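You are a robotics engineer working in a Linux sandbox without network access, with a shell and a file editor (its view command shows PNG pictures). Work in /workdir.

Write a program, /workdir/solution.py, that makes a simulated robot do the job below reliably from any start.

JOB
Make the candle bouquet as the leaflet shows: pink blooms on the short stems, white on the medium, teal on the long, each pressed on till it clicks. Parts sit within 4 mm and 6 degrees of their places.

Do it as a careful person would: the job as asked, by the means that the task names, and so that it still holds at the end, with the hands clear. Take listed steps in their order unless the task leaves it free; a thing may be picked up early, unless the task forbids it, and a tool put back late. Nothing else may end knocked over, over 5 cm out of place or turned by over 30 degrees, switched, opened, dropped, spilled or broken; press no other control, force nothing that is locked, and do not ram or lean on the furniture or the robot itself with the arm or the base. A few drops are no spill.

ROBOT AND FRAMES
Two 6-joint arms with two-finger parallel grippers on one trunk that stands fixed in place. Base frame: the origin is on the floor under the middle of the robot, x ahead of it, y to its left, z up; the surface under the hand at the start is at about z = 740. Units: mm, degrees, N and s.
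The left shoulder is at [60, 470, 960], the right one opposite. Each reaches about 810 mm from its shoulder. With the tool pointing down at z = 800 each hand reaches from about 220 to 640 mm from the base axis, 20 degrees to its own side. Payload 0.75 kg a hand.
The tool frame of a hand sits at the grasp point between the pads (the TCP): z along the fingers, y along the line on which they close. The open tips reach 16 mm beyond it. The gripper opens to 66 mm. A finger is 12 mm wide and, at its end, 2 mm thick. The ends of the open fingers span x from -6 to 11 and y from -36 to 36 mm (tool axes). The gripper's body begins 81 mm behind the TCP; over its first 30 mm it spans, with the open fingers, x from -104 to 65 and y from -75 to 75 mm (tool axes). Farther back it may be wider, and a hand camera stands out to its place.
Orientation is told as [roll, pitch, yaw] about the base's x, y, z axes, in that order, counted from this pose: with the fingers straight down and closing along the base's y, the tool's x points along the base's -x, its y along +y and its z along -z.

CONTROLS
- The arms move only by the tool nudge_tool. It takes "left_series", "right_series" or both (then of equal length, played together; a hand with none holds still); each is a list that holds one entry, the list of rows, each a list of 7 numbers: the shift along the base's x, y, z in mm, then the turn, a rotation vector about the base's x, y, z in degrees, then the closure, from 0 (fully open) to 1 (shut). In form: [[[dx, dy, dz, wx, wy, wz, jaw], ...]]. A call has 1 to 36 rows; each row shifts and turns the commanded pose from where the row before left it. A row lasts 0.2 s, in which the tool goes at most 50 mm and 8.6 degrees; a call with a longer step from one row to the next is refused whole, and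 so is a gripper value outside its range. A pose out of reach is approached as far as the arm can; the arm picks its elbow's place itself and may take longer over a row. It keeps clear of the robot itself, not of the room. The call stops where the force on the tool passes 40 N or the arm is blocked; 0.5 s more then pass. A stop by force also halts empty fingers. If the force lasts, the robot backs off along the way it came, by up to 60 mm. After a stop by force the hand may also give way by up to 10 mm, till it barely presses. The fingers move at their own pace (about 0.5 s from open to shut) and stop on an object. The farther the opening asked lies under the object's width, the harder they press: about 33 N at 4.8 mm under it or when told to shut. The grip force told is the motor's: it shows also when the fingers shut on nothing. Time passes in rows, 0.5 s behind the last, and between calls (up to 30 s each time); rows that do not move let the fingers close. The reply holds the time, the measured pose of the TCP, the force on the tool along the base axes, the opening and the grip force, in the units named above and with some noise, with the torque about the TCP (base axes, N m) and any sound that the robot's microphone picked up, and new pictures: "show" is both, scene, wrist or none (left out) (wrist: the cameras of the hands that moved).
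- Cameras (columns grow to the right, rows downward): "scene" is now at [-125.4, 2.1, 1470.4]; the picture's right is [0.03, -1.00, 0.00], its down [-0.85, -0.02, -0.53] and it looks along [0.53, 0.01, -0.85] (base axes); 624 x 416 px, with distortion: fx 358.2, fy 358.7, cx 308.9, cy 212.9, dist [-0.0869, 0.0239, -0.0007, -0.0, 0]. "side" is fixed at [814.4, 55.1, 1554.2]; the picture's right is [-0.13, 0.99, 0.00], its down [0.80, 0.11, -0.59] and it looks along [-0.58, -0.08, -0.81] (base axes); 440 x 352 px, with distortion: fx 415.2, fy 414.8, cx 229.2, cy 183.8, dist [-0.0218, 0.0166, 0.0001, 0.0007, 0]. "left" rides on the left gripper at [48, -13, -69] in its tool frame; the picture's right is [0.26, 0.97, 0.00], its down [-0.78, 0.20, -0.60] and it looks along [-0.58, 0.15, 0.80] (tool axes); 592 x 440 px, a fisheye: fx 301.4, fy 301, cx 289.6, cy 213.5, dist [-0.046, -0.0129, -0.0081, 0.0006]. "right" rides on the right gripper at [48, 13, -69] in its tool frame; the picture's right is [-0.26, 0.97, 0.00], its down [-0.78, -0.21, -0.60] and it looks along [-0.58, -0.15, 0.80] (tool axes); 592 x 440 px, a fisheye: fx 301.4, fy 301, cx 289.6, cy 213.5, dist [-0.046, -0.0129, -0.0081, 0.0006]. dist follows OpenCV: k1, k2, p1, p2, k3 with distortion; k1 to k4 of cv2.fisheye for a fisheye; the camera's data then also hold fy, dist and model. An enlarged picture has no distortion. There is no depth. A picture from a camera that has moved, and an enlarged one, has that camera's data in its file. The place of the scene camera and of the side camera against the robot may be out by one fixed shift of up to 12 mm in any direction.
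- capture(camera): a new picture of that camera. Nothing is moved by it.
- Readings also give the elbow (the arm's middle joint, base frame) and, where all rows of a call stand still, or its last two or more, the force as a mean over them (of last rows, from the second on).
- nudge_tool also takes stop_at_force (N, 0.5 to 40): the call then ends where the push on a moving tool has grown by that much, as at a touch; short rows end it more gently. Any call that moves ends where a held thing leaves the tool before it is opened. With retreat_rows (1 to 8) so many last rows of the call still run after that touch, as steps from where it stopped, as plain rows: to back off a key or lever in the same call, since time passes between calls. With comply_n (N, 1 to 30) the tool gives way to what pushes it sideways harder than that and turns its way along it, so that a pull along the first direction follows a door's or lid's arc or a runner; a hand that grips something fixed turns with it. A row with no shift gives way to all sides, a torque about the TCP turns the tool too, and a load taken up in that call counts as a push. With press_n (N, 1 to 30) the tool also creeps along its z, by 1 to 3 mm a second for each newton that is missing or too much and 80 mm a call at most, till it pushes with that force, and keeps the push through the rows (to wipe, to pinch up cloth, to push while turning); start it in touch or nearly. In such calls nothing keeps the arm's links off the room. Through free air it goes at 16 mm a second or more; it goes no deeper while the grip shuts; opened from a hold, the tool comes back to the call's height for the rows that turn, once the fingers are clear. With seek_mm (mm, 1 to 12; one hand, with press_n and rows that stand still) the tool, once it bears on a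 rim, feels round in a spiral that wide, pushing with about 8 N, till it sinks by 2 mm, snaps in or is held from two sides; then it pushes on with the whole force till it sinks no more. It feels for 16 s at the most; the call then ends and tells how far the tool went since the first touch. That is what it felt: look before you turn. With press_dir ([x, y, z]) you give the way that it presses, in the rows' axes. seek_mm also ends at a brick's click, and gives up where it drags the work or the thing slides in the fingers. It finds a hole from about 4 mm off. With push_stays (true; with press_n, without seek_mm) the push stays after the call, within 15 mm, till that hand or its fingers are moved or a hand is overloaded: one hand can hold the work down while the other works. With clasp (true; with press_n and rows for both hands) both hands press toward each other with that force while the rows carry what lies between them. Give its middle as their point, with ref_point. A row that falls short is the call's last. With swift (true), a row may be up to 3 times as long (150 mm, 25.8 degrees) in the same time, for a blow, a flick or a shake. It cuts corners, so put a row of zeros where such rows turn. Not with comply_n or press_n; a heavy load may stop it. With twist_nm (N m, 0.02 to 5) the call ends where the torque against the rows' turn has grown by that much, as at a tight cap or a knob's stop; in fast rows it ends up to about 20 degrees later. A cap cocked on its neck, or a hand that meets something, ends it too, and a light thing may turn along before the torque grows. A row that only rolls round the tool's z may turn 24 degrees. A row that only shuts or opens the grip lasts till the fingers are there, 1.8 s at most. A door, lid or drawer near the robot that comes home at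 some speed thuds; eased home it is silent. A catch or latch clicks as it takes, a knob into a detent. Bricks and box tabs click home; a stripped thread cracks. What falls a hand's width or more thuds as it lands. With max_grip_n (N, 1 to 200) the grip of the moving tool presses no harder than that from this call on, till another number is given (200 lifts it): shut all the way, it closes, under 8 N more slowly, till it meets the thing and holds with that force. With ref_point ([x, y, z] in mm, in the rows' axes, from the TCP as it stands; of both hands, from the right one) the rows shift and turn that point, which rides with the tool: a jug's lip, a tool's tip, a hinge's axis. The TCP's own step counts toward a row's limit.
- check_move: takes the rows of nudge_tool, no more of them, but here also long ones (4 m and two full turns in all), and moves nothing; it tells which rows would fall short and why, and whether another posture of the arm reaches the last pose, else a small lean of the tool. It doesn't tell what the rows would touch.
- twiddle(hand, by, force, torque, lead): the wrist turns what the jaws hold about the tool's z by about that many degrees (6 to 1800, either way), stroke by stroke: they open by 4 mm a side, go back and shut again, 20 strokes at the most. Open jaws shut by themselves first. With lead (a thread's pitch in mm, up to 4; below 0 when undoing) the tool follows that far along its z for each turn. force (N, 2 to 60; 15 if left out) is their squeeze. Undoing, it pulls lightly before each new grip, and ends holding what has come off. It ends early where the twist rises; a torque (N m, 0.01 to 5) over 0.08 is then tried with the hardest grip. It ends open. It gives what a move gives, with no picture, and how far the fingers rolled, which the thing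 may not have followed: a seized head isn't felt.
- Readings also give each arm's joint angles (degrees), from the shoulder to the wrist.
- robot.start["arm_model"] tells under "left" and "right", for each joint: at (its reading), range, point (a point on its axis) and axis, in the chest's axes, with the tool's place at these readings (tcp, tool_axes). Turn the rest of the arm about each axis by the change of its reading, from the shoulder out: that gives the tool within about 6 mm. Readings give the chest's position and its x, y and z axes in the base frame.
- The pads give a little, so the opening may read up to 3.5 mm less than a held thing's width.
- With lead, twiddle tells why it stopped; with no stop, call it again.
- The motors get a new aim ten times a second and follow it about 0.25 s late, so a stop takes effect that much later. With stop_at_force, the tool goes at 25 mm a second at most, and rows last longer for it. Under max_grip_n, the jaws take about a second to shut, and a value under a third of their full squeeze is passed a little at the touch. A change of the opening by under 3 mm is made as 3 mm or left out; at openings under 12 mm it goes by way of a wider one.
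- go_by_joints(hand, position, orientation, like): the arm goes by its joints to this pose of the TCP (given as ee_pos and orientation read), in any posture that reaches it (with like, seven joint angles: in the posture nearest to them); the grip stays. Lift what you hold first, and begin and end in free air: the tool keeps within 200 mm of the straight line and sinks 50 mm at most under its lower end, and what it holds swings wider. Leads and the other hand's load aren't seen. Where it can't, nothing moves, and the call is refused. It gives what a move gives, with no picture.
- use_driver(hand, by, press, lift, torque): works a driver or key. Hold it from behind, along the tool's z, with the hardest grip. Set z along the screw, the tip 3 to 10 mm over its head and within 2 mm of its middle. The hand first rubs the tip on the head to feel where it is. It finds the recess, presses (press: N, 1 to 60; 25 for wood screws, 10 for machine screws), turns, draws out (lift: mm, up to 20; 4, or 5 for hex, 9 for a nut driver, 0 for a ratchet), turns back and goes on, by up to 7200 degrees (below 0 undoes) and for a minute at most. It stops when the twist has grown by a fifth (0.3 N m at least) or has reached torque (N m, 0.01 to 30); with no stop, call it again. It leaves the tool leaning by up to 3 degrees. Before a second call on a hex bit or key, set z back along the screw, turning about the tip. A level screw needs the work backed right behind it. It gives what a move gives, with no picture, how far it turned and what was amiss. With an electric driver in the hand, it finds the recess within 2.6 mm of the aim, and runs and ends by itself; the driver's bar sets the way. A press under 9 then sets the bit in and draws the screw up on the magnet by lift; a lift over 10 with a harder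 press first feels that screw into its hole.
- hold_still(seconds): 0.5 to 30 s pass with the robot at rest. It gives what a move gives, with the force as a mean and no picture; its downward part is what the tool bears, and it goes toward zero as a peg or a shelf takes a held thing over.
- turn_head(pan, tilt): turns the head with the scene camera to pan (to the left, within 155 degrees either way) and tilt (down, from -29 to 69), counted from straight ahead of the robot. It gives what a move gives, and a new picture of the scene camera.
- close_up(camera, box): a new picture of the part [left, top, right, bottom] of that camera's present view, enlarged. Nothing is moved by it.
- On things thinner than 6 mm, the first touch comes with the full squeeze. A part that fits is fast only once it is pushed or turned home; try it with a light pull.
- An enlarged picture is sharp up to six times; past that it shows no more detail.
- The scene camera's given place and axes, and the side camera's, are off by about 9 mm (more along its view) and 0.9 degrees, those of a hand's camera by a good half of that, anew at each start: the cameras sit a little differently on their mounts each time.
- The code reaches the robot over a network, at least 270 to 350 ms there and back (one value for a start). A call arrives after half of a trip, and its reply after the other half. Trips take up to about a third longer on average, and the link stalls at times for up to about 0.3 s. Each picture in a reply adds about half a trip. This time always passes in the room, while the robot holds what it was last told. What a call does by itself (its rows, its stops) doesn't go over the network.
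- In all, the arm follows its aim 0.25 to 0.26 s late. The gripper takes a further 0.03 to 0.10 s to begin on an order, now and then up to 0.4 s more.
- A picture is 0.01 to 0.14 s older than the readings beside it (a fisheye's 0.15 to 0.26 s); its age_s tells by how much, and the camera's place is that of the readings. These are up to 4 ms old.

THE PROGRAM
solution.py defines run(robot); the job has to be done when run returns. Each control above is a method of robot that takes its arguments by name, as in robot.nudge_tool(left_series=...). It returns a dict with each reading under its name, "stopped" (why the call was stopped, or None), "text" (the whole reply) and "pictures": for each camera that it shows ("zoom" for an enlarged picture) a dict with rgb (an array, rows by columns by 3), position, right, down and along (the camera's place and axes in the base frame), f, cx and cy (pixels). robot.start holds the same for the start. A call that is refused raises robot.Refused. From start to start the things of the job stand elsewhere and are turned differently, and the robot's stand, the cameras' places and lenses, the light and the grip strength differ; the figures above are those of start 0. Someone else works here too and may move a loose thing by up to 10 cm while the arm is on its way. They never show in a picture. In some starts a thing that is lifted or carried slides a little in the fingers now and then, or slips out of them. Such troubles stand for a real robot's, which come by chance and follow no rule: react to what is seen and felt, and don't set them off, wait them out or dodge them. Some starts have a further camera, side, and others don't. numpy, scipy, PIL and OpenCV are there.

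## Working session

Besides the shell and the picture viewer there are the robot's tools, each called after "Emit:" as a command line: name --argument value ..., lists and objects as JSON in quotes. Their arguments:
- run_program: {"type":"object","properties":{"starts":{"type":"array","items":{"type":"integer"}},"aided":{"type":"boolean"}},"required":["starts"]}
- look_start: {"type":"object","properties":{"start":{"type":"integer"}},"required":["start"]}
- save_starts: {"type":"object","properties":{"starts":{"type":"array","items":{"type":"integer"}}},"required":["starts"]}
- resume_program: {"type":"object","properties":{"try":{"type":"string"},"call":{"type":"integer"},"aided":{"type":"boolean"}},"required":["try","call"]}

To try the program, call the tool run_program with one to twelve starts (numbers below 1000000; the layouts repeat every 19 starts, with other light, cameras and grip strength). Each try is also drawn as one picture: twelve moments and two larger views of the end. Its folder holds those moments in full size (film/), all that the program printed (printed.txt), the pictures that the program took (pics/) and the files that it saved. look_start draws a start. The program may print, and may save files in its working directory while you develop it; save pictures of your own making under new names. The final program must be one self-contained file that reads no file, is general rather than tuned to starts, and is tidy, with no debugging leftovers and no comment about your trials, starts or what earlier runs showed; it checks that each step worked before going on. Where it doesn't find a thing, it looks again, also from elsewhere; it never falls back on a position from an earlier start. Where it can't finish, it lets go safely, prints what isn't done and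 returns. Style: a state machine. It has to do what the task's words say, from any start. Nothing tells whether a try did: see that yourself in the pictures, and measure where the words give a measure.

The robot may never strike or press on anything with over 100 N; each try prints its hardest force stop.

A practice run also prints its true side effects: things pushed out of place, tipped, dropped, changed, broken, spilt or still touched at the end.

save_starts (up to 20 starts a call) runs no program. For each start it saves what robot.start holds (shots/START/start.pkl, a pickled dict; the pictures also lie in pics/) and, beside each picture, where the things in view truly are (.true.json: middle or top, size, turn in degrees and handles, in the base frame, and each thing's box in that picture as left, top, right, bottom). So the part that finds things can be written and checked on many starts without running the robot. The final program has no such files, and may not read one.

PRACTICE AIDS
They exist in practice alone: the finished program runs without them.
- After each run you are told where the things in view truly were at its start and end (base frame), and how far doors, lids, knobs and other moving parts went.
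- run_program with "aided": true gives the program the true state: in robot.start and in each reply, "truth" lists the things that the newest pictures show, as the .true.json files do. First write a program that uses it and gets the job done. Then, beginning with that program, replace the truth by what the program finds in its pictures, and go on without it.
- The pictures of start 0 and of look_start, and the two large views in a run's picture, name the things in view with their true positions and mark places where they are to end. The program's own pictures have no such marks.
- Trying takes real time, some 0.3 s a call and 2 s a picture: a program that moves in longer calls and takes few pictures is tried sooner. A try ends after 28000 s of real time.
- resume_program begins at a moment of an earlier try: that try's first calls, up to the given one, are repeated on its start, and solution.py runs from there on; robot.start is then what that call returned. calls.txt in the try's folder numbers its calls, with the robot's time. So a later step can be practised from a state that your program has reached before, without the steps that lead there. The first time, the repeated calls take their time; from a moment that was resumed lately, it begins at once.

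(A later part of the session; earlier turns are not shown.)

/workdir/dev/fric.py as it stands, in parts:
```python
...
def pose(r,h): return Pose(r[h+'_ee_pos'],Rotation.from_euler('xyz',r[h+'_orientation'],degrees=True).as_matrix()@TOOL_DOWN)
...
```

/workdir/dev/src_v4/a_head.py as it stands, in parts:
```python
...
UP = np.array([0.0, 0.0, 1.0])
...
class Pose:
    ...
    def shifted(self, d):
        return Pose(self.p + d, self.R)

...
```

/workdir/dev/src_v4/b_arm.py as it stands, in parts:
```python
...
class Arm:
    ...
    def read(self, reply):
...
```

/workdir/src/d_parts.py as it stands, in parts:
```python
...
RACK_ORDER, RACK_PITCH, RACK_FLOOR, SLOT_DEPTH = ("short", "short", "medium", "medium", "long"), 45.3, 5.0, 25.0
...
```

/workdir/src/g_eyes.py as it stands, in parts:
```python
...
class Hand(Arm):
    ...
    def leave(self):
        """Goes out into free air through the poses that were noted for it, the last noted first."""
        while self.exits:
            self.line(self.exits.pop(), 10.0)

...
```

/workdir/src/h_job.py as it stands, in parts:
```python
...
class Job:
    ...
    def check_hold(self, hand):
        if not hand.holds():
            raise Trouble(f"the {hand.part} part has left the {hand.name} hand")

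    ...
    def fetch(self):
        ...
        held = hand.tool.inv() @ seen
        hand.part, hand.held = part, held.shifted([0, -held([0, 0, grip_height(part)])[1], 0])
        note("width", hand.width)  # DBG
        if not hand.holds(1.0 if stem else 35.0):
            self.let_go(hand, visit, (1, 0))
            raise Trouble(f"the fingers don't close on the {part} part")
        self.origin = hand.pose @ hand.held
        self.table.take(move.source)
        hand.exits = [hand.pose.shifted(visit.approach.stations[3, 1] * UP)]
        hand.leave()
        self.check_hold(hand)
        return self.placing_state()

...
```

```bash
cd /workdir && cat src/a_head.py src/b_arm.py src/g_eyes.py
```

```text
"""Builds the candle bouquet: stems into the planter, blooms onto the stems, in the leaflet's order."""
import copy
import enum
import itertools

import cv2
import numpy as np
from scipy.ndimage import map_coordinates
from scipy.spatial.transform import Rotation

# ---------------------------------------------------------------- small geometry (mm, degrees)

UP = np.array([0.0, 0.0, 1.0])
TOOL_DOWN = np.diag([-1.0, 1.0, -1.0])


def rot(vector):
    return cv2.Rodrigues(np.radians(np.asarray(vector, float)))[0]


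def rotvec(matrix):
    return np.degrees(Rotation.from_matrix(matrix).as_rotvec())


def unit(v):
    return v / np.maximum(np.linalg.norm(v, axis=-1, keepdims=True), 1e-9)


def wrap(angle, period=360.0):
    return (angle + period / 2) % period - period / 2


def heading(azimuth):
    angle = np.radians(azimuth)
    return np.stack([np.cos(angle), np.sin(angle), 0 * angle], axis=-1)


def azimuth_of(v):
    return np.degrees(np.arctan2(v[1], v[0]))


def angle_between(a, b):
    return np.degrees(np.arccos(np.clip(unit(a) @ unit(b), -1, 1)))


def turn_onto(a, b):
    """The smallest rotation that takes direction a to direction b."""
    return rot(unit(np.cross(a, b)) * angle_between(a, b))


def attitude(azimuth, tilt):
    """Tool axes with level jaws and the fingers leaning by tilt from straight down toward azimuth."""
    azimuth, tilt = np.broadcast_arrays(azimuth, np.radians(tilt))
    fingers = np.sin(tilt)[..., None] * heading(azimuth) - np.cos(tilt)[..., None] * UP
    jaws = heading(azimuth + 90.0)
    return np.stack([np.cross(jaws, fingers), jaws, fingers], axis=-1)


class Pose:
    """A rigid placement: a @ b chains placements, a(points) maps points."""

    def __init__(self, p=(0, 0, 0), R=np.eye(3)):
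        self.p, self.R = np.array(p, float), np.array(R, float)

    def __matmul__(self, other):
        return Pose(self(other.p), self.R @ other.R)

    def __call__(self, points):
        return np.asarray(points, float) @ self.R.T + self.p

    def inv(self):
        return Pose(-self.p @ self.R, self.R.T)

    def shifted(self, d):
        return Pose(self.p + d, self.R)

    def nudged(self, x):
        """Shifted by x[:3] and turned about its own origin by x[3:], along the outer axes."""
        return Pose(self.p + x[:3], rot(x[3:6]) @ self.R)

    def turned(self, R):
        return Pose(self.p, R @ self.R)

    def minus(self, other):
        return np.r_[self.p - other.p, rotvec(self.R @ other.R.T)]


class Trouble(Exception):
    """A step didn't work; it may be tried again."""


# ---------------------------------------------------------------- arms

HANDS = ("left", "right")
SIDE = {"left": 1.0, "right": -1.0}
OTHER = {"left": "right", "right": "left"}
SHOULDER = {"left": np.array([60.0, 470.0, 960.0]), "right": np.array([60.0, -470.0, 960.0])}
UPPER_ARM, FOREARM, HAND_LENGTH, ELBOW_OFFSET = 305.85, 300.0, 199.7, 11.23
LONGEST_REACH = 589.0
FLANGE = np.array([[0.0, 0.0, 1.0], [0.0, 1.0, 0.0], [-1.0, 0.0, 0.0]])
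JOINT_LOW = np.array([-165.0, -95.0, 15.0, -160.0, 10.0, -165.0])
JOINT_HIGH = np.array([165.0, 68.5, 165.0, 160.0, 117.0, 165.0])
FRICTION_BAND = np.array([0.14, 0.85, 0.38, 0.15, 0.2, 0.15])
STIFFNESS = np.array([1.15, 4.2, 6.4, 0.6, 1.8, 0.6])  # N m per degree
FULL_OPENING = 66.0
GRIP_FORCE = 20.0  # N; wax doesn't bear the full squeeze


def elbow_of(hand, q):
    waist, lean = np.radians(-SIDE[hand] * q[..., 0]), np.radians(q[..., 1] + ELBOW_OFFSET)
    return SHOULDER[hand] + UPPER_ARM * np.stack([np.cos(waist) * np.sin(lean), np.sin(waist) * np.sin(lean), np.cos(lean)], axis=-1)


def wrist_of(pose):
    return pose.p - HAND_LENGTH * pose.R[..., 2]


def spare_reach(hand, pose):
    return LONGEST_REACH - np.linalg.norm(wrist_of(pose) - SHOULDER[hand], axis=-1)


def forward(hand, q):
    """The tool's pose at joint angles q."""
    s = SIDE[hand]
    forearm = rot([0, 0, -s * q[0]]) @ rot([0, q[1] + q[2] - 90, 0])
    R = forearm @ rot([-s * q[3], 0, 0]) @ rot([0, q[4], 0]) @ rot([-s * q[5], 0, 0]) @ FLANGE
    return Pose(elbow_of(hand, q) + FOREARM * forearm[:, 0] + HAND_LENGTH * R[:, 2], R)


def inverse(hand, pose):
    """Joint angles for one pose or many, with the elbow up and the wrist bent forward; NaN beyond the arm's length."""
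    s, w = SIDE[hand], wrist_of(pose) - SHOULDER[hand]
    d = np.linalg.norm(w, axis=-1)
    d = np.where((d > 30) & (d < UPPER_ARM + FOREARM), d, np.nan)
    waist = np.arctan2(w[..., 1], w[..., 0])
    lean = np.arctan2(np.hypot(w[..., 0], w[..., 1]), w[..., 2]) - np.arccos((UPPER_ARM**2 + d * d - FOREARM**2) / (2 * UPPER_ARM * d))
    bend = np.arccos((d * d - UPPER_ARM**2 - FOREARM**2) / (2 * UPPER_ARM * FOREARM))
    across = np.stack([-np.sin(waist), np.cos(waist), 0 * waist], axis=-1)
    along = np.stack([np.cos(waist) * np.sin(lean + bend), np.sin(waist) * np.sin(lean + bend), np.cos(lean + bend)], axis=-1)
    M = np.stack([along, across, np.cross(along, across)], axis=-2) @ pose.R @ FLANGE.T
    q = np.stack([-s * waist, lean, bend, -s * np.arctan2(M[..., 1, 0], -M[..., 2, 0]),
                  np.arccos(np.clip(M[..., 0, 0], -1, 1)), -s * np.arctan2(M[..., 0, 1], M[..., 0, 2])], axis=-1)
    return np.degrees(q) + [0, -ELBOW_OFFSET, ELBOW_OFFSET, 0, 0, 0]


def reaches(hand, pose):
    q = inverse(hand, pose)
    return np.all((q > JOINT_LOW) & (q < JOINT_HIGH), axis=-1) & (spare_reach(hand, pose) > 0)


class Arm:
    """One arm. Its joints are springs that stick, so commands lead them by a friction band and by the load."""

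    def __init__(self, robot, name):
        self.robot, self.name = robot, name
        self.slack, self.opening, self.sounds = np.zeros(6), FULL_OPENING, ""
        self.read(robot.start)

    def band(self, q):
        """The shoulder sticks the more, the farther the arm reaches out."""
        return FRICTION_BAND * [1, np.linalg.norm((forward(self.name, q).p - SHOULDER[self.name])[:2]) / 560, 1, 1, 1, 1]

    def read(self, reply):
        key = self.name + "_"
        turn = Rotation.from_euler("xyz", reply[key + "orientation"], degrees=True).as_matrix()
        self.pose = Pose(reply[key + "ee_pos"], turn @ TOOL_DOWN)
        told = np.array(reply[key + "joint angles"])[[0, 1, 3, 4, 5, 6]]
        exact = inverse(self.name, self.pose)
        self.q = exact if np.abs(exact - told).max() < 1.0 else told
        self.width = reply[key + "grip_width"]
        self.force = np.array(reply.get(key + "mean force", reply[key + "force"]))
        self.sounds += str(reply.get("heard", ""))
        return reply

    def play(self, rows, **options):
        """A move that is cut short leaves the command at the measured pose."""
        rows = [[float(v) for v in row] + [1 - self.opening / FULL_OPENING] for row in rows]
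        try:
            reply = self.read(self.robot.nudge_tool(**{self.name + "_series": [rows]}, **options))
        except self.robot.Refused as refusal:
            raise Trouble(f"the {self.name} arm's move was refused: {refusal}")
        if reply["stopped"] or any("out of reach" in key for key in reply):
            self.slack = np.zeros(6)
            raise Trouble(f"the {self.name} arm's move ended early: {reply['stopped'] or 'out of reach'}")

    def grip(self, opening):
        if opening != self.opening or abs(self.width - opening) > 3:
            self.opening = opening
            self.play([np.zeros(6)] * 2, max_grip_n=GRIP_FORCE)

    def follow(self, path):
        """Goes through these joint angles, one to a row, and learns from where it ends."""
        if np.isnan(path).any():
            raise Trouble(f"the {self.name} arm doesn't reach")
        q, slack, band = self.q, self.slack, self.band(path[-1])
        command, rows = forward(self.name, q + slack), []
        for previous, waypoint in zip([q, *path], path):
            slack = np.where(np.abs(waypoint - previous) > 0.04 / len(path), band * np.sign(waypoint - previous), slack)
            following = forward(self.name, waypoint + slack)
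            rows.append(following.minus(command))
            command = following
        self.play(rows + [np.zeros(6)])
        lead = path[-1] + slack - self.q
        slack = np.where((self.q - q) * np.sign(slack) > 0.15, slack, np.clip(lead, -band, band))
        self.slack = slack + 0.4 * np.clip(lead - slack, -0.4, 0.4) * (np.abs(path[-1] - q).max() < 12)

    def swing(self, q):
        """Turns all joints evenly to these angles."""
        poses = [forward(self.name, waypoint) for waypoint in np.linspace(self.q, q, 11)]
        count = 10 * max(rows_for(b.minus(a), 25.0, 5.0) for a, b in zip(poses, poses[1:]))
        path = np.linspace(self.q, q, int(count) + 3)[1:]
        for part in np.array_split(path, len(path) // 35 + 1):
            self.follow(part)

    def line(self, goal, stride=16.0):
        """Goes straight to a pose, by stride mm a row."""
        way = goal.minus(self.pose)
        count = int(np.clip(np.ceil(rows_for(way, stride, 3.0)), 2, 35))
        self.follow(np.array([inverse(self.name, self.pose.nudged(way * step / count)) for step in range(1, count + 1)]))

    def settle(self, goal, within, stride=16.0):
        for _ in range(3):
            self.line(goal, stride)
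            miss = goal.minus(self.pose)
            if np.linalg.norm(miss[:3] * [1, 1, 0.5]) < within and np.linalg.norm(miss[3:]) < max(within, 1.0):
                break

    def lean(self, command):
        """Moves the command from where it leads the joints now to these joint angles."""
        self.play([forward(self.name, command).minus(forward(self.name, self.q + self.slack)) / 3] * 3 + [np.zeros(6)] * 2)
        self.slack = command - self.q

    def push(self, aim, force):
        """Bears straight down with about this force, at the place and in the attitude of aim."""
        q = inverse(self.name, Pose([*aim.p[:2], self.pose.p[2]], aim.R))
        pose = forward(self.name, q)
        levers = np.array([forward(self.name, q + 0.01 * e).p[2] - pose.p[2] for e in np.eye(6)]) * np.degrees(0.1)
        sinking = inverse(self.name, pose.shifted(-2 * UP)) - q
        self.lean(q - force * levers / STIFFNESS + 0.8 * self.band(q) * np.clip(sinking / 0.05, -1, 1))

    def relax(self):
        self.lean(self.q)

    def heard_click(self):
        return "snap" in self.sounds or "click" in self.sounds


def rows_for(way, stride, turn):
    return max(np.linalg.norm(way[:3]) / stride, np.linalg.norm(way[3:]) / turn)


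# ---------------------------------------------------------------- the head and the hands with their cameras

HEAD_TILT = 54.0
FINE_REACHES = [3.0, 2.5, 2.0, 1.2, 0.8, 0.6]


class Head:
    """The scene camera. Once corrected, its frame is the one in which the table is described."""

    def __init__(self, robot):
        self.robot, self.optics, self.view = robot, Optics(), None

    @property
    def eye(self):
        return self.view.cam.p

    def face(self, pan=0.0, tilt=HEAD_TILT):
        self.view = View(self.robot.turn_head(pan=pan, tilt=tilt)["pictures"]["scene"], self.optics)

    def correct(self, seen, true):
        """Moves the camera's assumed place so that a thing seen at one pose lies at the other."""
        cam = true @ seen.inv() @ self.view.cam
        self.optics.mount, self.view.cam = self.optics.mount @ self.view.cam.inv() @ cam, cam

    def zoom(self, points):
        return enlarge(self.robot, "scene", self.view, points, self.optics)

    def panorama(self):
        area = table_grid(20.0, TABLE_Z)
        return stitch([self.zoom(half.reshape(-1, 3)) for half in np.array_split(area, 2, axis=1)], self.optics)


class Hand(Arm):
    """An arm with its camera. Its readings lean some degrees off the truth; tool is the pose with that lean trimmed away."""

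    def __init__(self, robot, name):
        super().__init__(robot, name)
        self.optics, self.trim = Optics(), np.eye(3)
        self.lens = View(robot.start["pictures"][name], Optics()).within(self.pose)
        self.finger_views, self.calibrated = [self.lens], False
        self.part = self.held = None
        self.exits, self.empty_width = [], 0.0

    @property
    def tool(self):
        return Pose(self.pose.p, self.pose.R @ self.trim)

    @property
    def load(self):
        return self.tool @ self.held

    def reading_for(self, tool):
        return Pose(tool.p, tool.R @ self.trim.T)

    def go(self, tool, within=3.0, stride=16.0):
        self.settle(self.reading_for(tool), within, stride)

    def leave(self):
        """Goes out into free air through the poses that were noted for it, the last noted first."""
        while self.exits:
            self.line(self.exits.pop(), 10.0)

    def holds(self, least=1.0):
        """Whether the shut fingers are kept apart by something."""
        return self.opening == 0 and self.width > self.empty_width + least

    def retrim(self, turn):
        self.trim = self.pose.R.T @ turn @ self.tool.R

    def level_by(self, upright):
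        """Trims the lean so that a thing seen at this pose stands upright, and gives the thing's pose after that."""
        seen = self.tool.inv() @ upright
        self.retrim(turn_onto(upright.R[:, 2], UP))
        return self.tool @ seen

    def bringing(self, tool, foot, axis=UP):
        """The pose, in about the attitude of tool, that brings the held part's foot to this point and its axis this way."""
        R = turn_onto(tool.R @ self.held.R[:, 2], axis) @ tool.R
        return Pose(foot - R @ self.held.p, R)

    def spheres(self):
        """Spheres in the tool frame that cover the hand and what it holds."""
        spheres = hand_spheres(self.name, self.width)
        if self.part in STEM_LENGTH:
            heights = np.linspace(3, STEM_LENGTH[self.part] - 8, 12)
            return np.vstack([spheres, np.c_[self.held(np.outer(heights, UP)), np.full(12, 6.0)]])
        return np.vstack([spheres, np.c_[self.held(ring(9, 14, 6)[0]), np.full(6, 15.0)]]) if self.part else spheres

    def look(self):
        return View(self.robot.capture(camera=self.name)["pictures"][self.name], self.optics).within(self.pose @ self.tool.inv())

    def zoom(self, points):
        return enlarge(self.robot, self.name, self.lens, self.tool.inv()(points), self.optics).within(self.pose @ self.tool.inv())

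    def calibrate(self):
        """Finds how the camera sits on its mount from the open fingers, seen here and at the places before."""
        self.finger_views.append(View(self.robot.capture(camera=self.name)["pictures"][self.name], Optics()).within(self.pose))
        first = self.finger_views[0]
        shifts = shifts_across(first, np.zeros(3), 12, 1.5, np.arange(-15, 16, 5))
        start, _ = best_shift(self.finger_views, finger_outlines, [Pose()], shifts, gap=1.0)
        fit = Fit(self.finger_views, finger_outlines, start, [6, 6, 6, 0.6, 0.6, 0.6], [3, 2, 1.2, 0.8, 0.8])
        note("mount", self.name, fit.pose.minus(Pose()), fit.count, fit.share)  # DBG
        if fit.count >= 50:
            self.optics.mount, self.lens, self.calibrated = first.cam.inv() @ fit.pose.inv() @ first.cam, first.within(fit.pose), True


def around(point, radius, low, high):
    """Points that span an upright cylinder."""
    return point + np.vstack([ring(radius, low, 12)[0], ring(radius, high, 12)[0]])


def fit_stem(views, kind, guess, spread, low, high=np.inf, reaches=FINE_REACHES):
    """A stem's fit by its part between two heights; spread is in mm at the middle of that part and in degrees."""
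    outlines_from, middle = stem_outlines(STEM_LENGTH[kind], low, high), (low + min(high, STEM_LENGTH[kind])) / 2
    lever = np.eye(6)
    lever[:3, 3:] = np.cross(np.eye(3), -middle * np.radians(guess.R[:, 2])).T
    fit = Fit(views, outlines_from, guess, lever @ np.diag(np.square(spread)) @ lever.T, reaches)
    note("stem", fit.pose.minus(guess), fit.count, fit.share, np.sqrt(np.diag(fit.covariance)))  # DBG
    sketch("stem", views, fit.pose, outlines_from)  # DBG
    return fit


def best_of(fits):
    """The first fit, unless another is clearly better."""
    return max(fits, key=lambda fit: fit.count * (1.12 if fit is fits[0] else 1.0))


def spot_racked_stem(hand, table, slot):
    """The rough pose of a stem in the rack. It is told from its neighbours by the whole row and the gap before the row's first."""
    view, shifts = hand.look(), shift_grid(46, 2.0, np.arange(-20, 21, 5))

    def match(index, kind, span):
        low = max(STEM_LENGTH[kind] - span, RACK_HEIGHT)
        return shift_matches([view], stem_outlines(STEM_LENGTH[kind], low, spacing=3.0), Pose(table.slot(index)), shifts, 2.8)

    kind, first = table.racked[slot], min(table.racked)
    row = sum(match(index, other, 70) * (1.0 if index == slot else 0.6) for index, other in table.racked.items() if abs(index - slot) <= 2)
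    row -= 0.6 * match(first - 1, table.racked[first], 70) + np.sum((shifts / 120) ** 2, axis=1)
    foot = table.slot(slot) + shifts[np.argmax(row)]
    in_line = np.abs((table.slot(slot) + shifts - foot) @ unit(np.cross(UP, foot - view.cam.p))) < 8
    matches = (row + match(slot, kind, 22)) * in_line
    guess = Pose(table.slot(slot) + shifts[np.argmax(matches)])
    note("rack shift", shifts[np.argmax(matches)], np.max(matches))  # DBG
    fit = fit_stem([view], kind, guess, [10, 10, 10, 3, 3, 1], max(RACK_HEIGHT, STEM_LENGTH[kind] - 80), reaches=[4, 3, 2, 1.5, 1])
    return fit.pose if fit.share > 0.45 else None


def see_stem(hand, kind, guess, low):
    """The exact pose of a stem's upper end, which lies near the guess."""
    length, fits = STEM_LENGTH[kind], []
    view = hand.zoom(guess(around(np.zeros(3), 12, low, length + 5)))
    top = stem_outlines(length, max(low, length - 35), spacing=2.0)
    for reach, depths in ((7, [0]), (18, [-8, 0, 8])):
        start, _ = best_shift([view], top, [guess], shifts_across(view, guess([0, 0, length - 12]), reach, 1.0, depths), gap=1.5)
        fits.append(fit_stem([view], kind, start, [4, 4, 4, 2, 2, 1], low))
        if fits[0].share > 0.8:
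            break
    fit = best_of(fits)
    return fit.pose if fit.share > 0.45 else None


def spot_planted_stem(hand, kind, guess):
    """The pose of a planted stem whose top lies somewhere below the hand."""
    length = STEM_LENGTH[kind]
    view = hand.zoom(guess(around(np.zeros(3), 35, length - 55, length + 10)))
    top = stem_outlines(length, length - 35, spacing=2.0)
    guess, match = best_shift([view], top, [guess], shift_grid(28, 1.5, np.arange(-16, 17, 4)), gap=1.5)
    note("top match", match)  # DBG
    fit = fit_stem([view], kind, guess, [6, 6, 6, 3, 3, 1], length - 52)
    return fit.pose if fit.share > 0.5 else None


def stem_stands(view, kind, foot):
    length = STEM_LENGTH[kind]
    shifts = shifts_across(view, foot + length * UP, 10, 1.0)
    return best_shift([view], stem_outlines(length, length - 40), [Pose(foot)], shifts, gap=1.2)[1] > 0.7


def fit_bloom(view, outlines_from, guess, spread):
    lever = np.eye(6)
    lever[:3, 3:] = np.cross(np.eye(3), -DISC_HEIGHT * np.radians(guess.R[:, 2])).T
    fit = Fit([view], outlines_from, guess, lever @ np.diag(np.square(spread)) @ lever.T, [2.5, 1.5, 1.0, 0.6, 0.4, 0.4])
    note("bloom", fit.pose.minus(guess), fit.count, fit.share, np.sqrt(np.diag(fit.covariance)))  # DBG
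    sketch("bloom", [view], fit.pose, outlines_from)  # DBG
    return fit


def see_bloom(hand, colour, foot, reach):
    """The exact pose of an upright bloom that stands within reach mm of this point."""
    view = hand.zoom(around(foot, reach + BLOOM_RADIUS, 10, WICK_HEIGHT))
    feet = foot + shifts_across(view, foot + DISC_HEIGHT * UP, reach, 1.0)
    likeness = bloom_likeness(view, colour, feet)
    if likeness.max() < 0.3:
        return None
    guess = Pose(feet[likeness.argmax()])
    shifts = shifts_across(view, guess.p + DISC_HEIGHT * UP, 4, 0.5, np.linspace(-0.6, 0.6, 7) * reach)
    outlines_from = bloom_outlines if angle_between(view.cam.p - guess.p - DISC_HEIGHT * UP, UP) > 66 else disc_outlines
    guess, _ = best_shift([view], outlines_from, [guess], shifts, gap=0.8)
    fit = fit_bloom(view, outlines_from, guess, [6, 6, 6, 1, 1, 1])
    return fit.pose if fit.share > 0.4 else None


def see_held_bloom(hand):
    """Measures how the bloom lies between the fingers, where it may have slid or swung."""
    guesses = [hand.tool @ Pose(R=rot([0, swing, 0])) @ hand.held for swing in (0, -5, 5, -10, 10, -16, 16)]
    slides = np.array([(x, 0, z) for x in np.arange(-12, 13) for z in np.arange(-12, 13)]) @ hand.tool.R.T
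    view = hand.zoom(hand.load(around(np.zeros(3), 24, -6, WICK_HEIGHT)))
    guess, _ = best_shift([view], bloom_outlines, guesses, slides, gap=0.8)
    fit = fit_bloom(view, bloom_outlines, guess, [3, 3, 3, 3, 3, 1])
    if fit.share > 0.35:
        note("held change", (hand.tool.inv() @ fit.pose).minus(hand.held))  # DBG
        hand.held = hand.tool.inv() @ fit.pose
    return fit.share > 0.35
```

```bash
cd /workdir && cat src/f_plan.py src/e_scene.py
```

```text
# ---------------------------------------------------------------- what is where, and how to get at it

PLATFORM = Solid(Pose([-130, 0, 633]), (314, 900, 214))  # the robot's own, with the margin that the arms keep
TABLE_TOP = Solid(Pose([500, 0, TABLE_Z - 100]), (1000, 1500, 100))
STEM_GRIP = {kind: length - 34.0 for kind, length in STEM_LENGTH.items()}
BLOOM_GRIP, BLOOM_OPENING, STEM_OPENING, STEM_RELEASE = 21.0, 57.0, 26.0, 18.0
STEM_TILTS, BLOOM_TILTS = np.arange(30.0, 71.0, 5.0), np.arange(20.0, 51.0, 5.0)
SHIFT_TILTS = np.r_[-45.0:-9.0:5.0, 0.0:56.0:5.0]
SINK_DEPTHS = (34.0, 25.0, 16.0)
HOVER = 7.0
CAMERA_AXIS = {hand: unit(np.array([-48.0, 13.0 * SIDE[hand], 69.0])) for hand in HANDS}
CAMERA_DISTANCE = 85.0
NO_WAY = 1000.0


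class Table:
    """What is known of the things on the table."""

    def __init__(self):
        self.planter = self.leaflet = self.rack = None
        self.racked = dict(enumerate(RACK_ORDER))
        self.loose = {}
        self.planted, self.crowned = {}, set()
        self.failed = []

    def slot(self, index):
        return self.rack([index * RACK_PITCH, 0, 0])

    def stem_foot(self, hole):
        return self.planter(HOLES[hole] - HOLE_DEPTH * UP)

    def seat(self, hole):
        """Where the bloom's socket ends up on the stem in this hole."""
        return self.stem_foot(hole) + (STEM_LENGTH[self.planted[hole]] - PEG_LENGTH) * UP

    def free_holes(self):
        return [hole for hole in range(len(HOLES)) if hole not in self.planted]

    def has(self, part, hole):
        return hole in (self.planted if part in STEM_LENGTH else self.crowned)

    def spare(self, part):
        """How many parts of this kind are neither in the rack nor on the planter."""
        if part in STEM_LENGTH:
            return RACK_ORDER.count(part) - [*self.racked.values(), *self.planted.values()].count(part)
        return [BLOOM_FOR[kind] for kind in RACK_ORDER].count(part) - [BLOOM_FOR[self.planted[hole]] for hole in self.crowned].count(part)

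    def hides(self, point, eye, margin=0.0, but=None):
        """Whether the bouquet or a fixture stands in the line of sight."""
        return any(solid.hides(point, eye, margin) for solid in self.fixtures()[1:] + self.bouquet(but))

    def note_blooms(self, view):
        """Takes in the blooms that a picture shows on the table, and keeps those known in places that it doesn't show."""

        def unseen(foot, margin):
            return self.hides(foot + DISC_HEIGHT * UP, view.cam.p, margin) or not view.shows(view.project(foot + DISC_HEIGHT * UP), margin)

        def printed(foot):
            behind, aside, _ = self.leaflet.inv()(foot)
            return behind > -15 and abs(aside) < LEAFLET_HALF

        blooms = [(colour, foot) for colour, foot in find_blooms(view) if not unseen(foot, 0) and not (self.leaflet and printed(foot))]
        blooms += [(colour, foot) for colour, foot in self.loose.values()
                   if unseen(foot, 14) and all(np.linalg.norm(foot - other) > BLOOM_RADIUS for _, other in blooms)]
        self.loose = {index: (colour, foot) for index, (colour, foot) in enumerate(blooms)
                      if [other for other, _ in blooms[:index]].count(colour) < self.spare(colour)}

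    def highest(self):
        """The height of the bouquet so far."""
        return max([self.planter.p[2]] + [self.seat(hole)[2] + (WICK_HEIGHT if hole in self.crowned else PEG_LENGTH) for hole in self.planted])

    def sources(self, part):
        """Name and foot of each part of this kind that waits to be used."""
        if part in STEM_LENGTH:
            return {("slot", index): self.slot(index) for index, kind in self.racked.items() if kind == part}
        return {("loose", index): foot for index, (colour, foot) in self.loose.items() if colour == part}

    def bouquet(self, but=None):
        solids = [Solid(self.planter.shifted(-PLANTER_HEIGHT / 2 * UP), (PLANTER_HALF, PLANTER_HALF, PLANTER_HEIGHT / 2))]
        solids += [column(self.stem_foot(hole), STEM_LENGTH[kind], 6) for hole, kind in self.planted.items() if ("hole", hole) != but]
        return solids + [solid for hole in self.crowned if ("hole", hole) != but for solid in bloom_solids(self.seat(hole))]

    def fixtures(self):
        solids = [PLATFORM]
        if self.rack:
            solids.append(Solid(self.rack @ Pose([2 * RACK_PITCH, 0, RACK_HEIGHT / 2 - RACK_FLOOR]), (2 * RACK_PITCH + 28, 18, RACK_HEIGHT / 2)))
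        if self.leaflet:
            face = self.leaflet @ Pose(R=rot([0, LEAFLET_LEAN, 0])) @ Pose([5, 0, LEAFLET_HEIGHT / 2])
            solids.append(Solid(face, (5, LEAFLET_HALF, LEAFLET_HEIGHT / 2)))
        return solids

    def solids(self, but=None):
        solids = [TABLE_TOP] + self.fixtures() + (self.bouquet(but) if self.planter else [])
        solids += [column(self.slot(index), STEM_LENGTH[kind], 6) for index, kind in self.racked.items() if self.rack and ("slot", index) != but]
        return solids + [solid for index, (_, foot) in self.loose.items() if ("loose", index) != but for solid in bloom_solids(foot)]

    def take(self, source):
        (self.racked if source[0] == "slot" else self.loose).pop(source[1], None)

    def put(self, part, hole):
        if part in STEM_LENGTH:
            self.planted[hole] = part
        else:
            self.crowned.add(hole)


def grip_height(part):
    return STEM_GRIP.get(part, BLOOM_GRIP)


class Approach:
    """Stations of a part's foot and of the hand that goes with it, as (mm back, mm up, lean, wanted clearance).

    The first and the last lie in free air. At the first the fingers may be opened wider, to see past them.
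    """

    def __init__(self, part, foot, stations, opening, but=None, first_opening=None):
        self.height, self.foot, self.stations, self.but = grip_height(part), foot, np.array(stations, float), but
        self.opening, self.first_opening = opening, first_opening or opening

    def tool(self, stations, azimuth, tilt, foot=None):
        """The tool's pose at some stations, for one attitude or many. With a tilt below 0 the camera is on the far side."""
        back, up, lean = stations[..., 0], stations[..., 1], np.radians(stations[..., 2])
        back, up = back + self.height * np.sin(lean), up + self.height * np.cos(lean)
        R = attitude(azimuth + 180 * (tilt < 0), tilt + stations[..., 2])
        point = (self.foot if foot is None else foot) - back[..., None] * heading(azimuth) + up[..., None] * UP
        return Pose(np.broadcast_to(point, R.shape[:-1]), R)

    def rate(self, hand, table, tilts, eye=None):
        """The lowest cost and its azimuth for each tilt; eye wants to see below the fingers."""
        turns = np.r_[-90.0:-41.0:7.5, -40.0:41.0:5.0, 45.0:91.0:7.5]
        azimuths = azimuth_of(self.foot - SHOULDER[hand]) + turns
        path = np.vstack([self.stations[:1]] + [np.linspace(a, b, int(np.ceil(np.hypot(*(b - a)[:2]) / 22)) + 1)[1:]
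                                                for a, b in zip(self.stations, self.stations[1:])])
        poses = self.tool(path, azimuths[:, None], tilts[:, None, None])
        q = inverse(hand, poses)
        spare, wrist = spare_reach(hand, poses).min(axis=-1), np.nan_to_num(q[..., 4]).min(axis=-1)
        usable = reaches(hand, poses).all(axis=-1)
        cost = np.where(usable, 3 * ramp(spare, 35, 0) ** 2 + 3 * ramp(wrist, 27, 10) ** 2 + ramp(q[..., 1].max(axis=-1), 64, 69) + 0.5 * (turns / 60) ** 2, NO_WAY)
        for name, visit in table.failed:
            if name == hand and np.linalg.norm(visit.approach.foot - self.foot) < 15:
                cost += 0.7 + 2.5 * ramp(np.abs(wrap(azimuths - visit.azimuth)), 25, 0) * ramp(np.abs(tilts - visit.tilt), 25, 0)[:, None]
        if self.but and self.but[0] == "slot" and len(table.racked) > 1:
            cost += 3 * ramp(np.abs(wrap(azimuths - azimuth_of(table.rack.R[:, 0]), 180)), 35, 15)  # along the row, stems hide each other
        if usable.any():
            spheres = np.array([hand_spheres(hand, self.first_opening)] + [hand_spheres(hand, self.opening)] * (len(path) - 1))
            centres, radii = swept_spheres(hand, spheres, Pose(poses.p[usable], poses.R[usable]), q[usable])
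            for solid in table.solids(self.but):
                if solid.distance(self.foot) < 380:
                    gap = (solid.distance(centres) - radii).min(axis=-1)
                    lack = np.maximum(0.45 * path[:, 3] - 3 - gap, 0).max(axis=-1)
                    cost[usable] += 4 * (ramp(gap / path[:, 3], 1, 0) ** 2).max(axis=-1) + 3 * lack + NO_WAY * (lack > 7)
            if eye is not None:
                toward = centres[:, np.abs(path[:, 1] - HOVER).argmin(), None] - (self.foot + np.linspace(5, 50, 4)[:, None, None] * UP)
                cost[usable] += 3 * (np.linalg.norm(np.cross(toward, unit(eye - self.foot)), axis=-1) < radii + 4).any(axis=-1).mean(axis=-1)
        return cost.min(axis=1), azimuths[cost.argmin(axis=1)]


def pick_approach(part, source, foot):
    if part in STEM_LENGTH:
        return Approach(part, foot, [(50, 65, 0, 30), (26, 14, 0, 14), (0, 0, 0, 12), (0, 60, 0, 12)], STEM_OPENING, source, FULL_OPENING)
    return Approach(part, foot, [(20, 65, 0, 30), (0, 25, 0, 12), (0, 0, 0, 10), (0, 60, 0, 12)], BLOOM_OPENING, source, FULL_OPENING)


def stem_lean(height):
    """A stem comes down leaning back a little, which leaves the arm more reach."""
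    return 0.1 * max(height - HOVER, 0)


def place_approaches(table, part, hole):
    if part not in STEM_LENGTH:
        stations = [(10, PEG_LENGTH + 42, 0, 28), (0, PEG_LENGTH + 14, 0, 14), (0, 0, 0, 10), (12, 30, 0, 12), (20, 55, 0, 14)]
        return [Approach(part, table.seat(hole), stations, BLOOM_OPENING, ("hole", hole))]
    entry = max(table.highest() - table.planter.p[2] + 20, 45)
    return [Approach(part, table.planter(HOLES[hole]),
                     [(0, entry, stem_lean(entry), 28), (0, HOVER, 0, 14), (0, -depth, 0, 10), (24, 16 - depth, 0, 10), (50, 40, 0, 14)],
                     STEM_RELEASE, ("hole", hole)) for depth in SINK_DEPTHS]


class Visit:
    """An approach with the attitude chosen for it."""

    def __init__(self, approach, azimuth, tilt):
        self.approach, self.azimuth, self.tilt = approach, azimuth, tilt

    def tool(self, station, foot=None):
        return self.approach.tool(self.approach.stations[station], self.azimuth, self.tilt, foot)


class Move:
    """How one hand takes a part and puts it down in a hole, on a stem, or (with no hole) on the table."""

    def __init__(self, cost, hand, part, source, hole, pick, place):
        self.cost, self.hand, self.part, self.source, self.hole, self.pick, self.place = cost, hand, part, source, hole, pick, place


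def cheapest_move(table, part, hole, sources, places, eye=None):
    """The hand leans by the same tilt at both ends, so the part stays upright."""
    tilts, best_tilt = (STEM_TILTS, 38) if part in STEM_LENGTH else (SHIFT_TILTS if hole is None else BLOOM_TILTS, 30)
    best = None
    for hand in HANDS:
        picks = [(source, pick_approach(part, source, foot)) for source, foot in sources.items()]
        picks = [(source, pick, *pick.rate(hand, table, tilts)) for source, pick in picks]
        picks = [entry for entry in picks if entry[2].min() < NO_WAY]
        for rank, place in enumerate(places if picks else ()):
            placing, place_azimuths = place.rate(hand, table, tilts, eye)
            placing += (rank if hole is not None else 0.1 * rank) + ((np.abs(tilts) - best_tilt) / 20) ** 2 + (tilts < 0)
            for source, pick, picking, pick_azimuths in picks:
                i = np.argmin(picking + placing)
                if picking[i] + placing[i] < (best.cost if best else NO_WAY):
                    best = Move(picking[i] + placing[i], hand, part, source, hole,
                                Visit(pick, pick_azimuths[i], tilts[i]), Visit(place, place_azimuths[i], tilts[i]))
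    return best


def plan_move(table, part, hole, eye):
    return cheapest_move(table, part, hole, table.sources(part), place_approaches(table, part, hole), eye if part in STEM_LENGTH else None)


def plan_placing(table, move, eye):
    """A new way for the part in the hand to its hole, with the tilt at which it was taken; None if there is none."""
    best, best_cost = None, NO_WAY
    for rank, place in enumerate(place_approaches(table, move.part, move.hole)):
        (cost,), (azimuth,) = place.rate(move.hand, table, np.array([move.pick.tilt]), eye if move.part in STEM_LENGTH else None)
        if cost + rank < best_cost:
            best, best_cost = Visit(place, azimuth, move.pick.tilt), cost + rank
    return best


def plan_steps(table, steps, eye):
    """For what is left of these steps: each part with its move (None where there is no way) and the table before it."""
    plan = []
    for part, holes in steps:
        options = []
        for order in itertools.permutations([hole for hole in holes if not table.has(part, hole)]):
            state, entries = table, []
            for hole in order:
                move = plan_move(state, part, hole, eye)
                entries.append((part, move, state))
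                state = copy.deepcopy(state)
                if move:
                    state.take(move.source)
                state.put(part, hole)
            options.append((plan_cost(entries) + bool(entries and not entries[0][1]), entries, state))
        _, entries, table = min(options, key=lambda option: option[0])
        plan += entries
    return plan


def plan_cost(plan):
    return sum(move.cost if move else NO_WAY for _, move, _ in plan)


def leaflet_steps(diagonal):
    """Part and holes of each step; the short stems take this diagonal of the planter."""
    crossing = [hole for hole in (1, 2, 3, 4) if hole not in diagonal]
    return [("short", diagonal), ("pink", diagonal), ("medium", crossing), ("white", crossing), ("long", [0]), ("teal", [0])]


def plan_shift(table, source):
    """A move of a bloom to a free place on the table from which it is easy to take on to the planter."""
    part, foot = table.loose[source[1]]
    spots = table_grid(20.0, TABLE_Z).reshape(-1, 3)
    room = np.min([solid.distance(spots + 20 * UP) for solid in table.solids(source)[1:]], axis=0)
    far = np.array([np.linalg.norm((spots - SHOULDER[hand])[:, :2], axis=1) for hand in HANDS])
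    awkward = ramp(room, 110, 40) * 3 + ramp(far.max(axis=0), 520, 700) * 2 + np.linalg.norm(spots - table.planter.p, axis=1) / 300
    awkward[(room < 55) | (spots[:, 0] < 250) | (spots[:, 0] > table.planter.p[0] + 30) | (np.abs(spots[:, 1] - table.planter.p[1]) > 230)] = NO_WAY
    awkward[np.linalg.norm(spots - foot, axis=1) < 50] = NO_WAY
    stations = [(10, 60, 0, 30), (0, 14, 0, 14), (0, 0, 0, 10), (0, 18, 0, 10), (20, 60, 0, 14)]
    places = [Approach(part, spots[i], stations, BLOOM_OPENING, source) for i in np.argsort(awkward)[:24:3] if awkward[i] < NO_WAY]
    return cheapest_move(table, part, None, {source: foot}, places)


def plan_watch(hand, solids, targets, other_eyes, tried, margin):
    """A tool pose from which the hand's camera sees the targets across the other eyes' lines of sight; None if there is none."""
    turns, tilts, distances = (a.ravel() for a in np.meshgrid(np.arange(-80.0, 81.0, 8.0), [0.0, 8.0, 16.0, 24.0, 32.0], [230.0, 270.0, 320.0]))
    R = attitude(azimuth_of(targets[0] - SHOULDER[hand]) + turns, tilts)
    sight = R @ CAMERA_AXIS[hand]
    eyes = targets[0] + 20 * UP - distances[:, None] * sight
    usable = reaches(hand, Pose(eyes + CAMERA_DISTANCE * sight, R))
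    if not usable.any():
        return None
    eyes, sight, poses = eyes[usable], sight[usable], Pose((eyes + CAMERA_DISTANCE * sight)[usable], R[usable])
    q = inverse(hand, poses)
    cost = 2 * ramp(spare_reach(hand, poses), 30, 0) ** 2 + ramp(q[:, 4], 25, 10) + ((tilts[usable] - 16) / 20) ** 2 + distances[usable] / 150
    centres, radii = swept_spheres(hand, hand_spheres(hand, FULL_OPENING), poses, q)
    hidden = np.zeros((len(eyes), len(targets)), bool)
    for solid in solids:
        gap = (solid.distance(centres) - radii).min(axis=-1)
        cost += 3 * ramp(gap, 2 * margin, margin) ** 2 + NO_WAY * (gap < margin)
        hidden |= solid.hides(np.broadcast_to(targets, hidden.shape + (3,)), eyes[:, None, None], 3.0)
    cost += 8 * hidden.mean(axis=1)
    for eye in tried:
        cost += 5 * ramp(np.linalg.norm(eyes - eye, axis=1), 90, 0)
    for eye in other_eyes:
        other = unit(targets[0] - eye)
        cost += 6 * (unit(sight[:, :2]) @ unit(other[:2])) ** 2
    toward = centres[:, None] - targets[:, None]
    for eye in other_eyes[:1]:
        cost += 6 * (np.linalg.norm(np.cross(toward, unit(eye - targets[0])), axis=-1) < radii + 10).any(axis=-1).mean(axis=-1)
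    return Pose(poses.p[cost.argmin()], poses.R[cost.argmin()]) if cost.min() < NO_WAY else None


def lifted(hand, q, height):
    """Joint angles that raise the hand, drawn toward the shoulder as far as the arm's length needs it."""
    pose = forward(hand, q).shifted(height * UP)
    inward = unit((SHOULDER[hand] - wrist_of(pose)) * [1, 1, 0])
    for back in range(0, 200, 10):
        if spare_reach(hand, pose.shifted(back * inward)) > 10 and reaches(hand, pose.shifted(back * inward)):
            return inverse(hand, pose.shifted(back * inward))
    return q


def plan_route(hand, start, goal, spheres, solids, margin=35.0):
    """Joint angles to swing through, so that the arm and its load keep clear of the solids on the way from start to goal."""
    best, best_lack = None, np.inf
    for lifts in sorted(itertools.product((0, 50, 110, 180), repeat=2), key=sum):
        stops = [lifted(hand, q, lift) for q, lift in zip((start, goal), lifts) if lift] + [goal]
        q = np.vstack([np.linspace(a, b, int(np.abs(b - a).max() / 1.5) + 3) for a, b in zip([start] + stops, stops)])
        poses = [forward(hand, waypoint) for waypoint in q]
        poses = Pose([pose.p for pose in poses], [pose.R for pose in poses])
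        centres, radii = swept_spheres(hand, spheres, poses, q)
        gone = np.r_[0, np.cumsum(np.linalg.norm(np.diff(poses.p, axis=0), axis=1))]
        gaps = np.array([(solid.distance(centres) - radii).min(axis=-1) for solid in solids])
        wanted = np.minimum(margin, np.minimum(gaps[:, :1] + 0.15 * gone, gaps[:, -1:] + 0.15 * (gone[-1] - gone)) - 4)
        lack = (wanted - gaps).max()
        if lack < best_lack:
            best, best_lack = stops, lack
        if lack <= 0:
            break
    if best_lack > 0.55 * margin:
        raise Trouble(f"the {hand} arm has no free way")
    return best

# ---------------------------------------------------------------- finding things on the table

WORK_AREA = np.array([[170.0, -520.0], [720.0, 420.0]])


def table_grid(step, z):
    axes = [np.arange(low, high, step) for low, high in WORK_AREA.T]
    return np.stack(np.meshgrid(*axes, [z], indexing="ij"), axis=-1)[:, :, 0]


def best_placement(view, outlines_from, places, yaws):
    """The upright pose among these places and yaws whose outlines match best, and that match."""
    middle = places.mean(axis=0)
    return best_shift([view], outlines_from, [Pose(middle, rot([0, 0, yaw])) for yaw in yaws], places - middle, gap=4.0)


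def find_leaflet(view):
    places = table_grid(7.0, TABLE_Z).reshape(-1, 3)
    places = places[(places[:, 0] > 400) & (np.abs(places[:, 1]) < 320)]
    pose, match = best_placement(view, leaflet_outlines, places, np.arange(-33, 34, 1.5))
    return pose if match > 0.35 else None


def find_planter(view):
    """The planter's rough pose: a white top of its size with the teal stripe on the side that faces the camera."""
    places = table_grid(4.0, TABLE_Z + PLANTER_HEIGHT).reshape(-1, 3)
    top = view.tint_at("white", places[:, None] + ring(45, 0, 10)[0]).mean(axis=1)
    near = unit((view.cam.p - places) * [1, 1, 0])
    stripe = view.tint_at("teal", places[:, None] + near[:, None] * np.arange(55, 95, 5)[:, None] - 31 * UP).max(axis=1)
    best, best_match = None, 0.3
    places = places[(top > 0.55) & (stripe > 0.4)]
    while len(places):
        group = np.linalg.norm(places - places[0], axis=1) < 130
        pose, match = best_placement(view, planter_outlines(), places[group], np.arange(0, 90, 3.0))
        if match > best_match:
            best, best_match = pose, match
        places = places[~group]
    return best


def fit_planter(view, guess, free_holes, reach, tilt):
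    """The planter's exact pose in one camera's frame, if it lies within reach mm and about tilt degrees of the guess."""
    outlines_from = planter_outlines(free_holes)
    if reach:
        guesses = [guess.turned(rot([0, 0, turn])) for turn in (-4, 0, 4)]
        guess, _ = best_shift([view], outlines_from, guesses, shifts_across(view, guess.p, reach, 2.5, (-14, 0, 14)), gap=3.0)
    fit = Fit([view], outlines_from, guess, [12, 12, 12, tilt, tilt, 4], [6, 4, 3, 2, 1.5, 1, 1] if reach else [3, 2, 1.2, 1])
    note("planter", fit.pose.minus(guess), fit.count, fit.share)  # DBG
    sketch("planter", [view], fit.pose, outlines_from)  # DBG
    return fit.pose if fit.share > 0.3 and fit.count >= 40 else None


def find_rack(view):
    """The pose of the full rack: its origin at the first stem's foot, x along the row."""
    step = 3.0
    feet = table_grid(step, TABLE_Z + RACK_FLOOR)
    across = unit(np.cross(UP, feet - view.cam.p))

    def green(height, aside=0.0):
        return view.tint_at("green", feet + height * UP + aside * across)

    likeness = {}
    for kind, length in STEM_LENGTH.items():
        shaft = np.mean([green(z) for z in np.linspace(RACK_HEIGHT, length - 3, 8)], axis=0)
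        collar = green(length - 10, 4.5) * green(length - 10, -4.5)
        likeness[kind] = shaft * (1 + collar) * (1 - 0.3 * green(length + 12)) * (1 - 0.5 * green(length - 30, 9) * green(length - 30, -9))
    cells = np.array(np.unravel_index(np.argsort(likeness[RACK_ORDER[-1]], axis=None)[-400:], feet.shape[:2]))
    yaws = np.arange(0, 360, 1.0)
    pitch = np.array([heading(yaw)[:2] for yaw in yaws]).T * RACK_PITCH / step
    total = sum(map_coordinates(likeness[kind], cells[:, :, None] - k * pitch[:, None], order=1)
                for k, kind in enumerate(RACK_ORDER[::-1])) / len(RACK_ORDER)
    cell, turn = np.unravel_index(total.argmax(), total.shape)
    origin = feet[tuple(cells[:, cell])] - heading(yaws[turn]) * RACK_PITCH * (len(RACK_ORDER) - 1)
    return Pose(origin, rot([0, 0, yaws[turn]])) if total.max() > 0.6 else None


def bloom_likeness(view, colour, feet):
    """How much an upright bloom of this colour seems to stand at each of these points, from 0 to 1."""
    disc = view.tint_at("yellow", feet[:, None] + ring(3.2, DISC_HEIGHT, 6)[0]).mean(axis=1)
    return disc * view.tint_at(colour, feet[:, None] + ring(11.0, DISC_HEIGHT - 1, 12)[0]).mean(axis=1)


def find_blooms(view):
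    """Colour and foot of each upright bloom that seems to stand on the table, the clearest first."""
    feet = table_grid(2.0, TABLE_Z).reshape(-1, 3)
    feet = feet[view.tint_at("yellow", feet + DISC_HEIGHT * UP) > 0.3]
    colours = list(BLOOM_FOR.values())
    likeness = np.array([bloom_likeness(view, colour, feet) for colour in colours])
    found = []
    while likeness.size and likeness.max() > 0.35:
        colour, index = np.unravel_index(likeness.argmax(), likeness.shape)
        found.append((colours[colour], feet[index]))
        likeness[:, np.linalg.norm(feet - feet[index], axis=1) < 1.6 * BLOOM_RADIUS] = 0
    return found
```

```bash
cd /workdir && cp -r src dev/src_v5 && python3 - <<'E'
import re
p='src/h_job.py'
s=open(p).read()
a="""        hand.exits = [hand.pose.shifted(visit.approach.stations[3, 1] * UP)]
        hand.leave()
        self.check_hold(hand)
"""
b="""        hand.exits = [hand.pose.shifted(height * UP) for height in (visit.approach.stations[3, 1], SLOT_DEPTH + 5)]
        hand.leave()
        self.check_hold(hand)
"""
assert a in s
open(p,'w').write(s.replace(a,b))
E
dev/build.sh && grep -n "SLOT_DEPTH" src/*.py; cat dev/dbg.py | head -80; cat dev/sumry.py; cat dev/final.py
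```

```text
src/d_parts.py:11:RACK_ORDER, RACK_PITCH, RACK_FLOOR, SLOT_DEPTH = ("short", "short", "medium", "medium", "long"), 45.3, 5.0, 25.0
src/d_parts.py:12:RACK_HEIGHT = RACK_FLOOR + SLOT_DEPTH + 10.0  # with some room over it
src/h_job.py:282:        hand.exits = [hand.pose.shifted(height * UP) for height in (visit.approach.stations[3, 1], SLOT_DEPTH + 5)]
src/h_job.py:411:        for height in SLOT_DEPTH + np.array([10, 3, -3, -14]) if stem else (10, 1):


import pickle, os, time, traceback, builtins, sys
np.set_printoptions(precision=2, suppress=True, linewidth=220)
SKETCH_DIR = None
class Tap:
    """records replies (without pixels) and remembers the truth"""
    calls, truth, start, t = 0, [], None, 0
    def __init__(self, robot):
        self.robot, self.log, self.start, self.Refused = robot, [], robot.start, robot.Refused
        self.keep('start', {}, robot.start)
    def keep(self, name, kw, r):
        if 'truth' in r and r['truth']: Tap.truth = r['truth']
        Tap.t = r.get('time_s', Tap.t)
        self.log.append((name, kw, dict(r, pictures={c: {k: v for k, v in p.items() if k != 'rgb'} for c, p in r.get('pictures', {}).items()})))
        if r.get('stopped') or r.get('heard'): note('   reply', name, r.get('stopped'), r.get('heard'))
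    def __getattr__(self, name):
        def call(**kw):
            Tap.calls += 1
            try: r = getattr(self.robot, name)(**kw)
            except self.Refused as e:
                self.log.append((name, kw, str(e))); raise
            self.keep(name, kw, r); return r
        return call
def note(*a):
    print(f'[{Tap.calls} {Tap.t:.0f}s]', *[round(float(x), 2) if isinstance(x, (float, np.floating)) else x for x in a], file=sys.stdout if SKETCH_DIR else NOTES_FILE(), flush=True)
def NOTES_FILE(f=[]):
    if not f: f.append(open('notes.txt', 'w'))
    return f[0]
def print(*a, **k):
    builtins.print(*a, **k)
    if 'file' not in k and not SKETCH_DIR: note(*a)
def sketch(tag, views, pose, outlines_from):
    if SKETCH_DIR:
        for i, v in enumerate(views): cv2.imwrite(f'{SKETCH_DIR}/{Tap.calls:03d}_{tag}{i}.png', draw(v, pose, outlines_from))
def things(word): return [t for t in Tap.truth if t['name'].startswith(word)]
def nearest(word, p):
    return min(things(word), key=lambda t: np.linalg.norm(np.array(t['centre']) - p), default=None)
def survey_truth(job):
    tb = job.table
    note('survey planter', tb.planter.p[:2], round(azimuth_of(tb.planter.R[:, 0]), 1), 'rack', tb.rack.p[:2], round(azimuth_of(tb.rack.R[:, 0])), 'leaflet', tb.leaflet and (tb.leaflet.p[:2], round(azimuth_of(tb.leaflet.R[:, 0]))),
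         [(c[0], *f[:2].astype(int).tolist()) for c, f in tb.loose.values()])
    if Tap.truth:
        Tap.world = job.robot.capture(camera='scene')
        out = []
        for w, p in [('planter', tb.planter.p)] + [(k, tb.slot(i) + 60 * UP) for i, k in tb.racked.items()][-1:] + list(tb.loose.values()):
            t = nearest(w, p); out.append((w[:2], t and np.round(p[:2] - t['centre'][:2]).astype(int).tolist()))
        note('   errors', out)
def stem_truth(job, kind, pose):
    c = pose([0, 0, STEM_LENGTH[kind] / 2]); t, b = nearest(kind, c), nearest('planter', c)
    if t and b: note('   stem error', (c - job.table.planter.p) - (np.array(t['centre']) - b['centre'] - 30 * UP), 'tilt', angle_between(pose.R[:, 2], UP), t['tilt'])
def hand_truth(job, hand, tag):
    if Tap.truth:
        t = nearest(hand.part, hand.load.p); s = nearest(job.table.planted[job.move.hole], hand.load.p)
        if t and s: note('   truth', tag, np.array(t['centre']) - s['centre'], 'tilts', t['tilt'], s['tilt'], 'world err', hand.load([0, 0, 13]) - t['centre'])
_run = run
def run(robot):
    tap = Tap(robot); t0 = time.process_time()
    try: _run(tap)
    except Exception: traceback.print_exc(); print(traceback.format_exc())
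    finally:
        print('cpu', round(time.process_time() - t0), 'calls', Tap.calls, 'time', Tap.t)
        if not SKETCH_DIR: pickle.dump(tap.log, open('log.pkl', 'wb'))
"""sumry.py RUNPREFIX: one block per try: troubles, presses, misses"""
import sys,glob,re,numpy as np
for d in sorted(glob.glob(f'/workdir/runs/{sys.argv[1]}_start*'),key=lambda d:int(d.split('start')[1])):
    try: L=open(d+'/notes.txt').read().splitlines()
    except FileNotFoundError: print(d,'no notes'); continue
    moves=[l.split()[3][0]+l.split()[4][0].upper() for l in L if '] move ' in l]
    snaps=[re.search(r'press ([\d.]+)',l)[1][:-2] for l in L if '] press' in l and 'snap' in l]
    print(d.split('/')[-1],' '.join(moves),'| snaps',','.join(snaps),'|',L[-2].split('] ')[-1][:90],'|',L[-1].split('] ')[-1])
    for l in L:
        if 'Trouble' in l or 'Error' in l or ('reply' in l and not l.endswith('None snap')): print('     ',l[:170])
import sys,glob,pickle,numpy as np
def report(T):
    b=[t for t in T if t['name'].startswith('planter')][0]; c=np.array(b['centre'][:2]); a=np.radians(b['yaw']); R=np.array([[np.cos(a),-np.sin(a)],[np.sin(a),np.cos(a)]])
    H=c+np.array([[0,0],[36,36],[-36,36],[-36,-36],[36,-36]])@R.T; out=[]
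    for t in T:
        if 'stem' in t['name'] or 'bloom' in t['name']:
            d=np.array(t['centre'][:2])-H; d=d[np.linalg.norm(d,axis=1).argmin()]
            out.append(f"{t['name'][:2]} ({d[0]:.1f},{d[1]:.1f}) z{t['centre'][2]:.0f} t{t.get('tilt','')}")
    return ' | '.join(out)
if __name__=='__main__':
  for d in sorted(glob.glob(f'/workdir/runs/{sys.argv[1]}_start*')):
    log=pickle.load(open(d+'/log.pkl','rb')); T=[r['truth'] for n,k,r in log if isinstance(r,dict) and r.get('truth')]
    print(d.split('/')[-1],report(max(T[-4:],key=len)))
```

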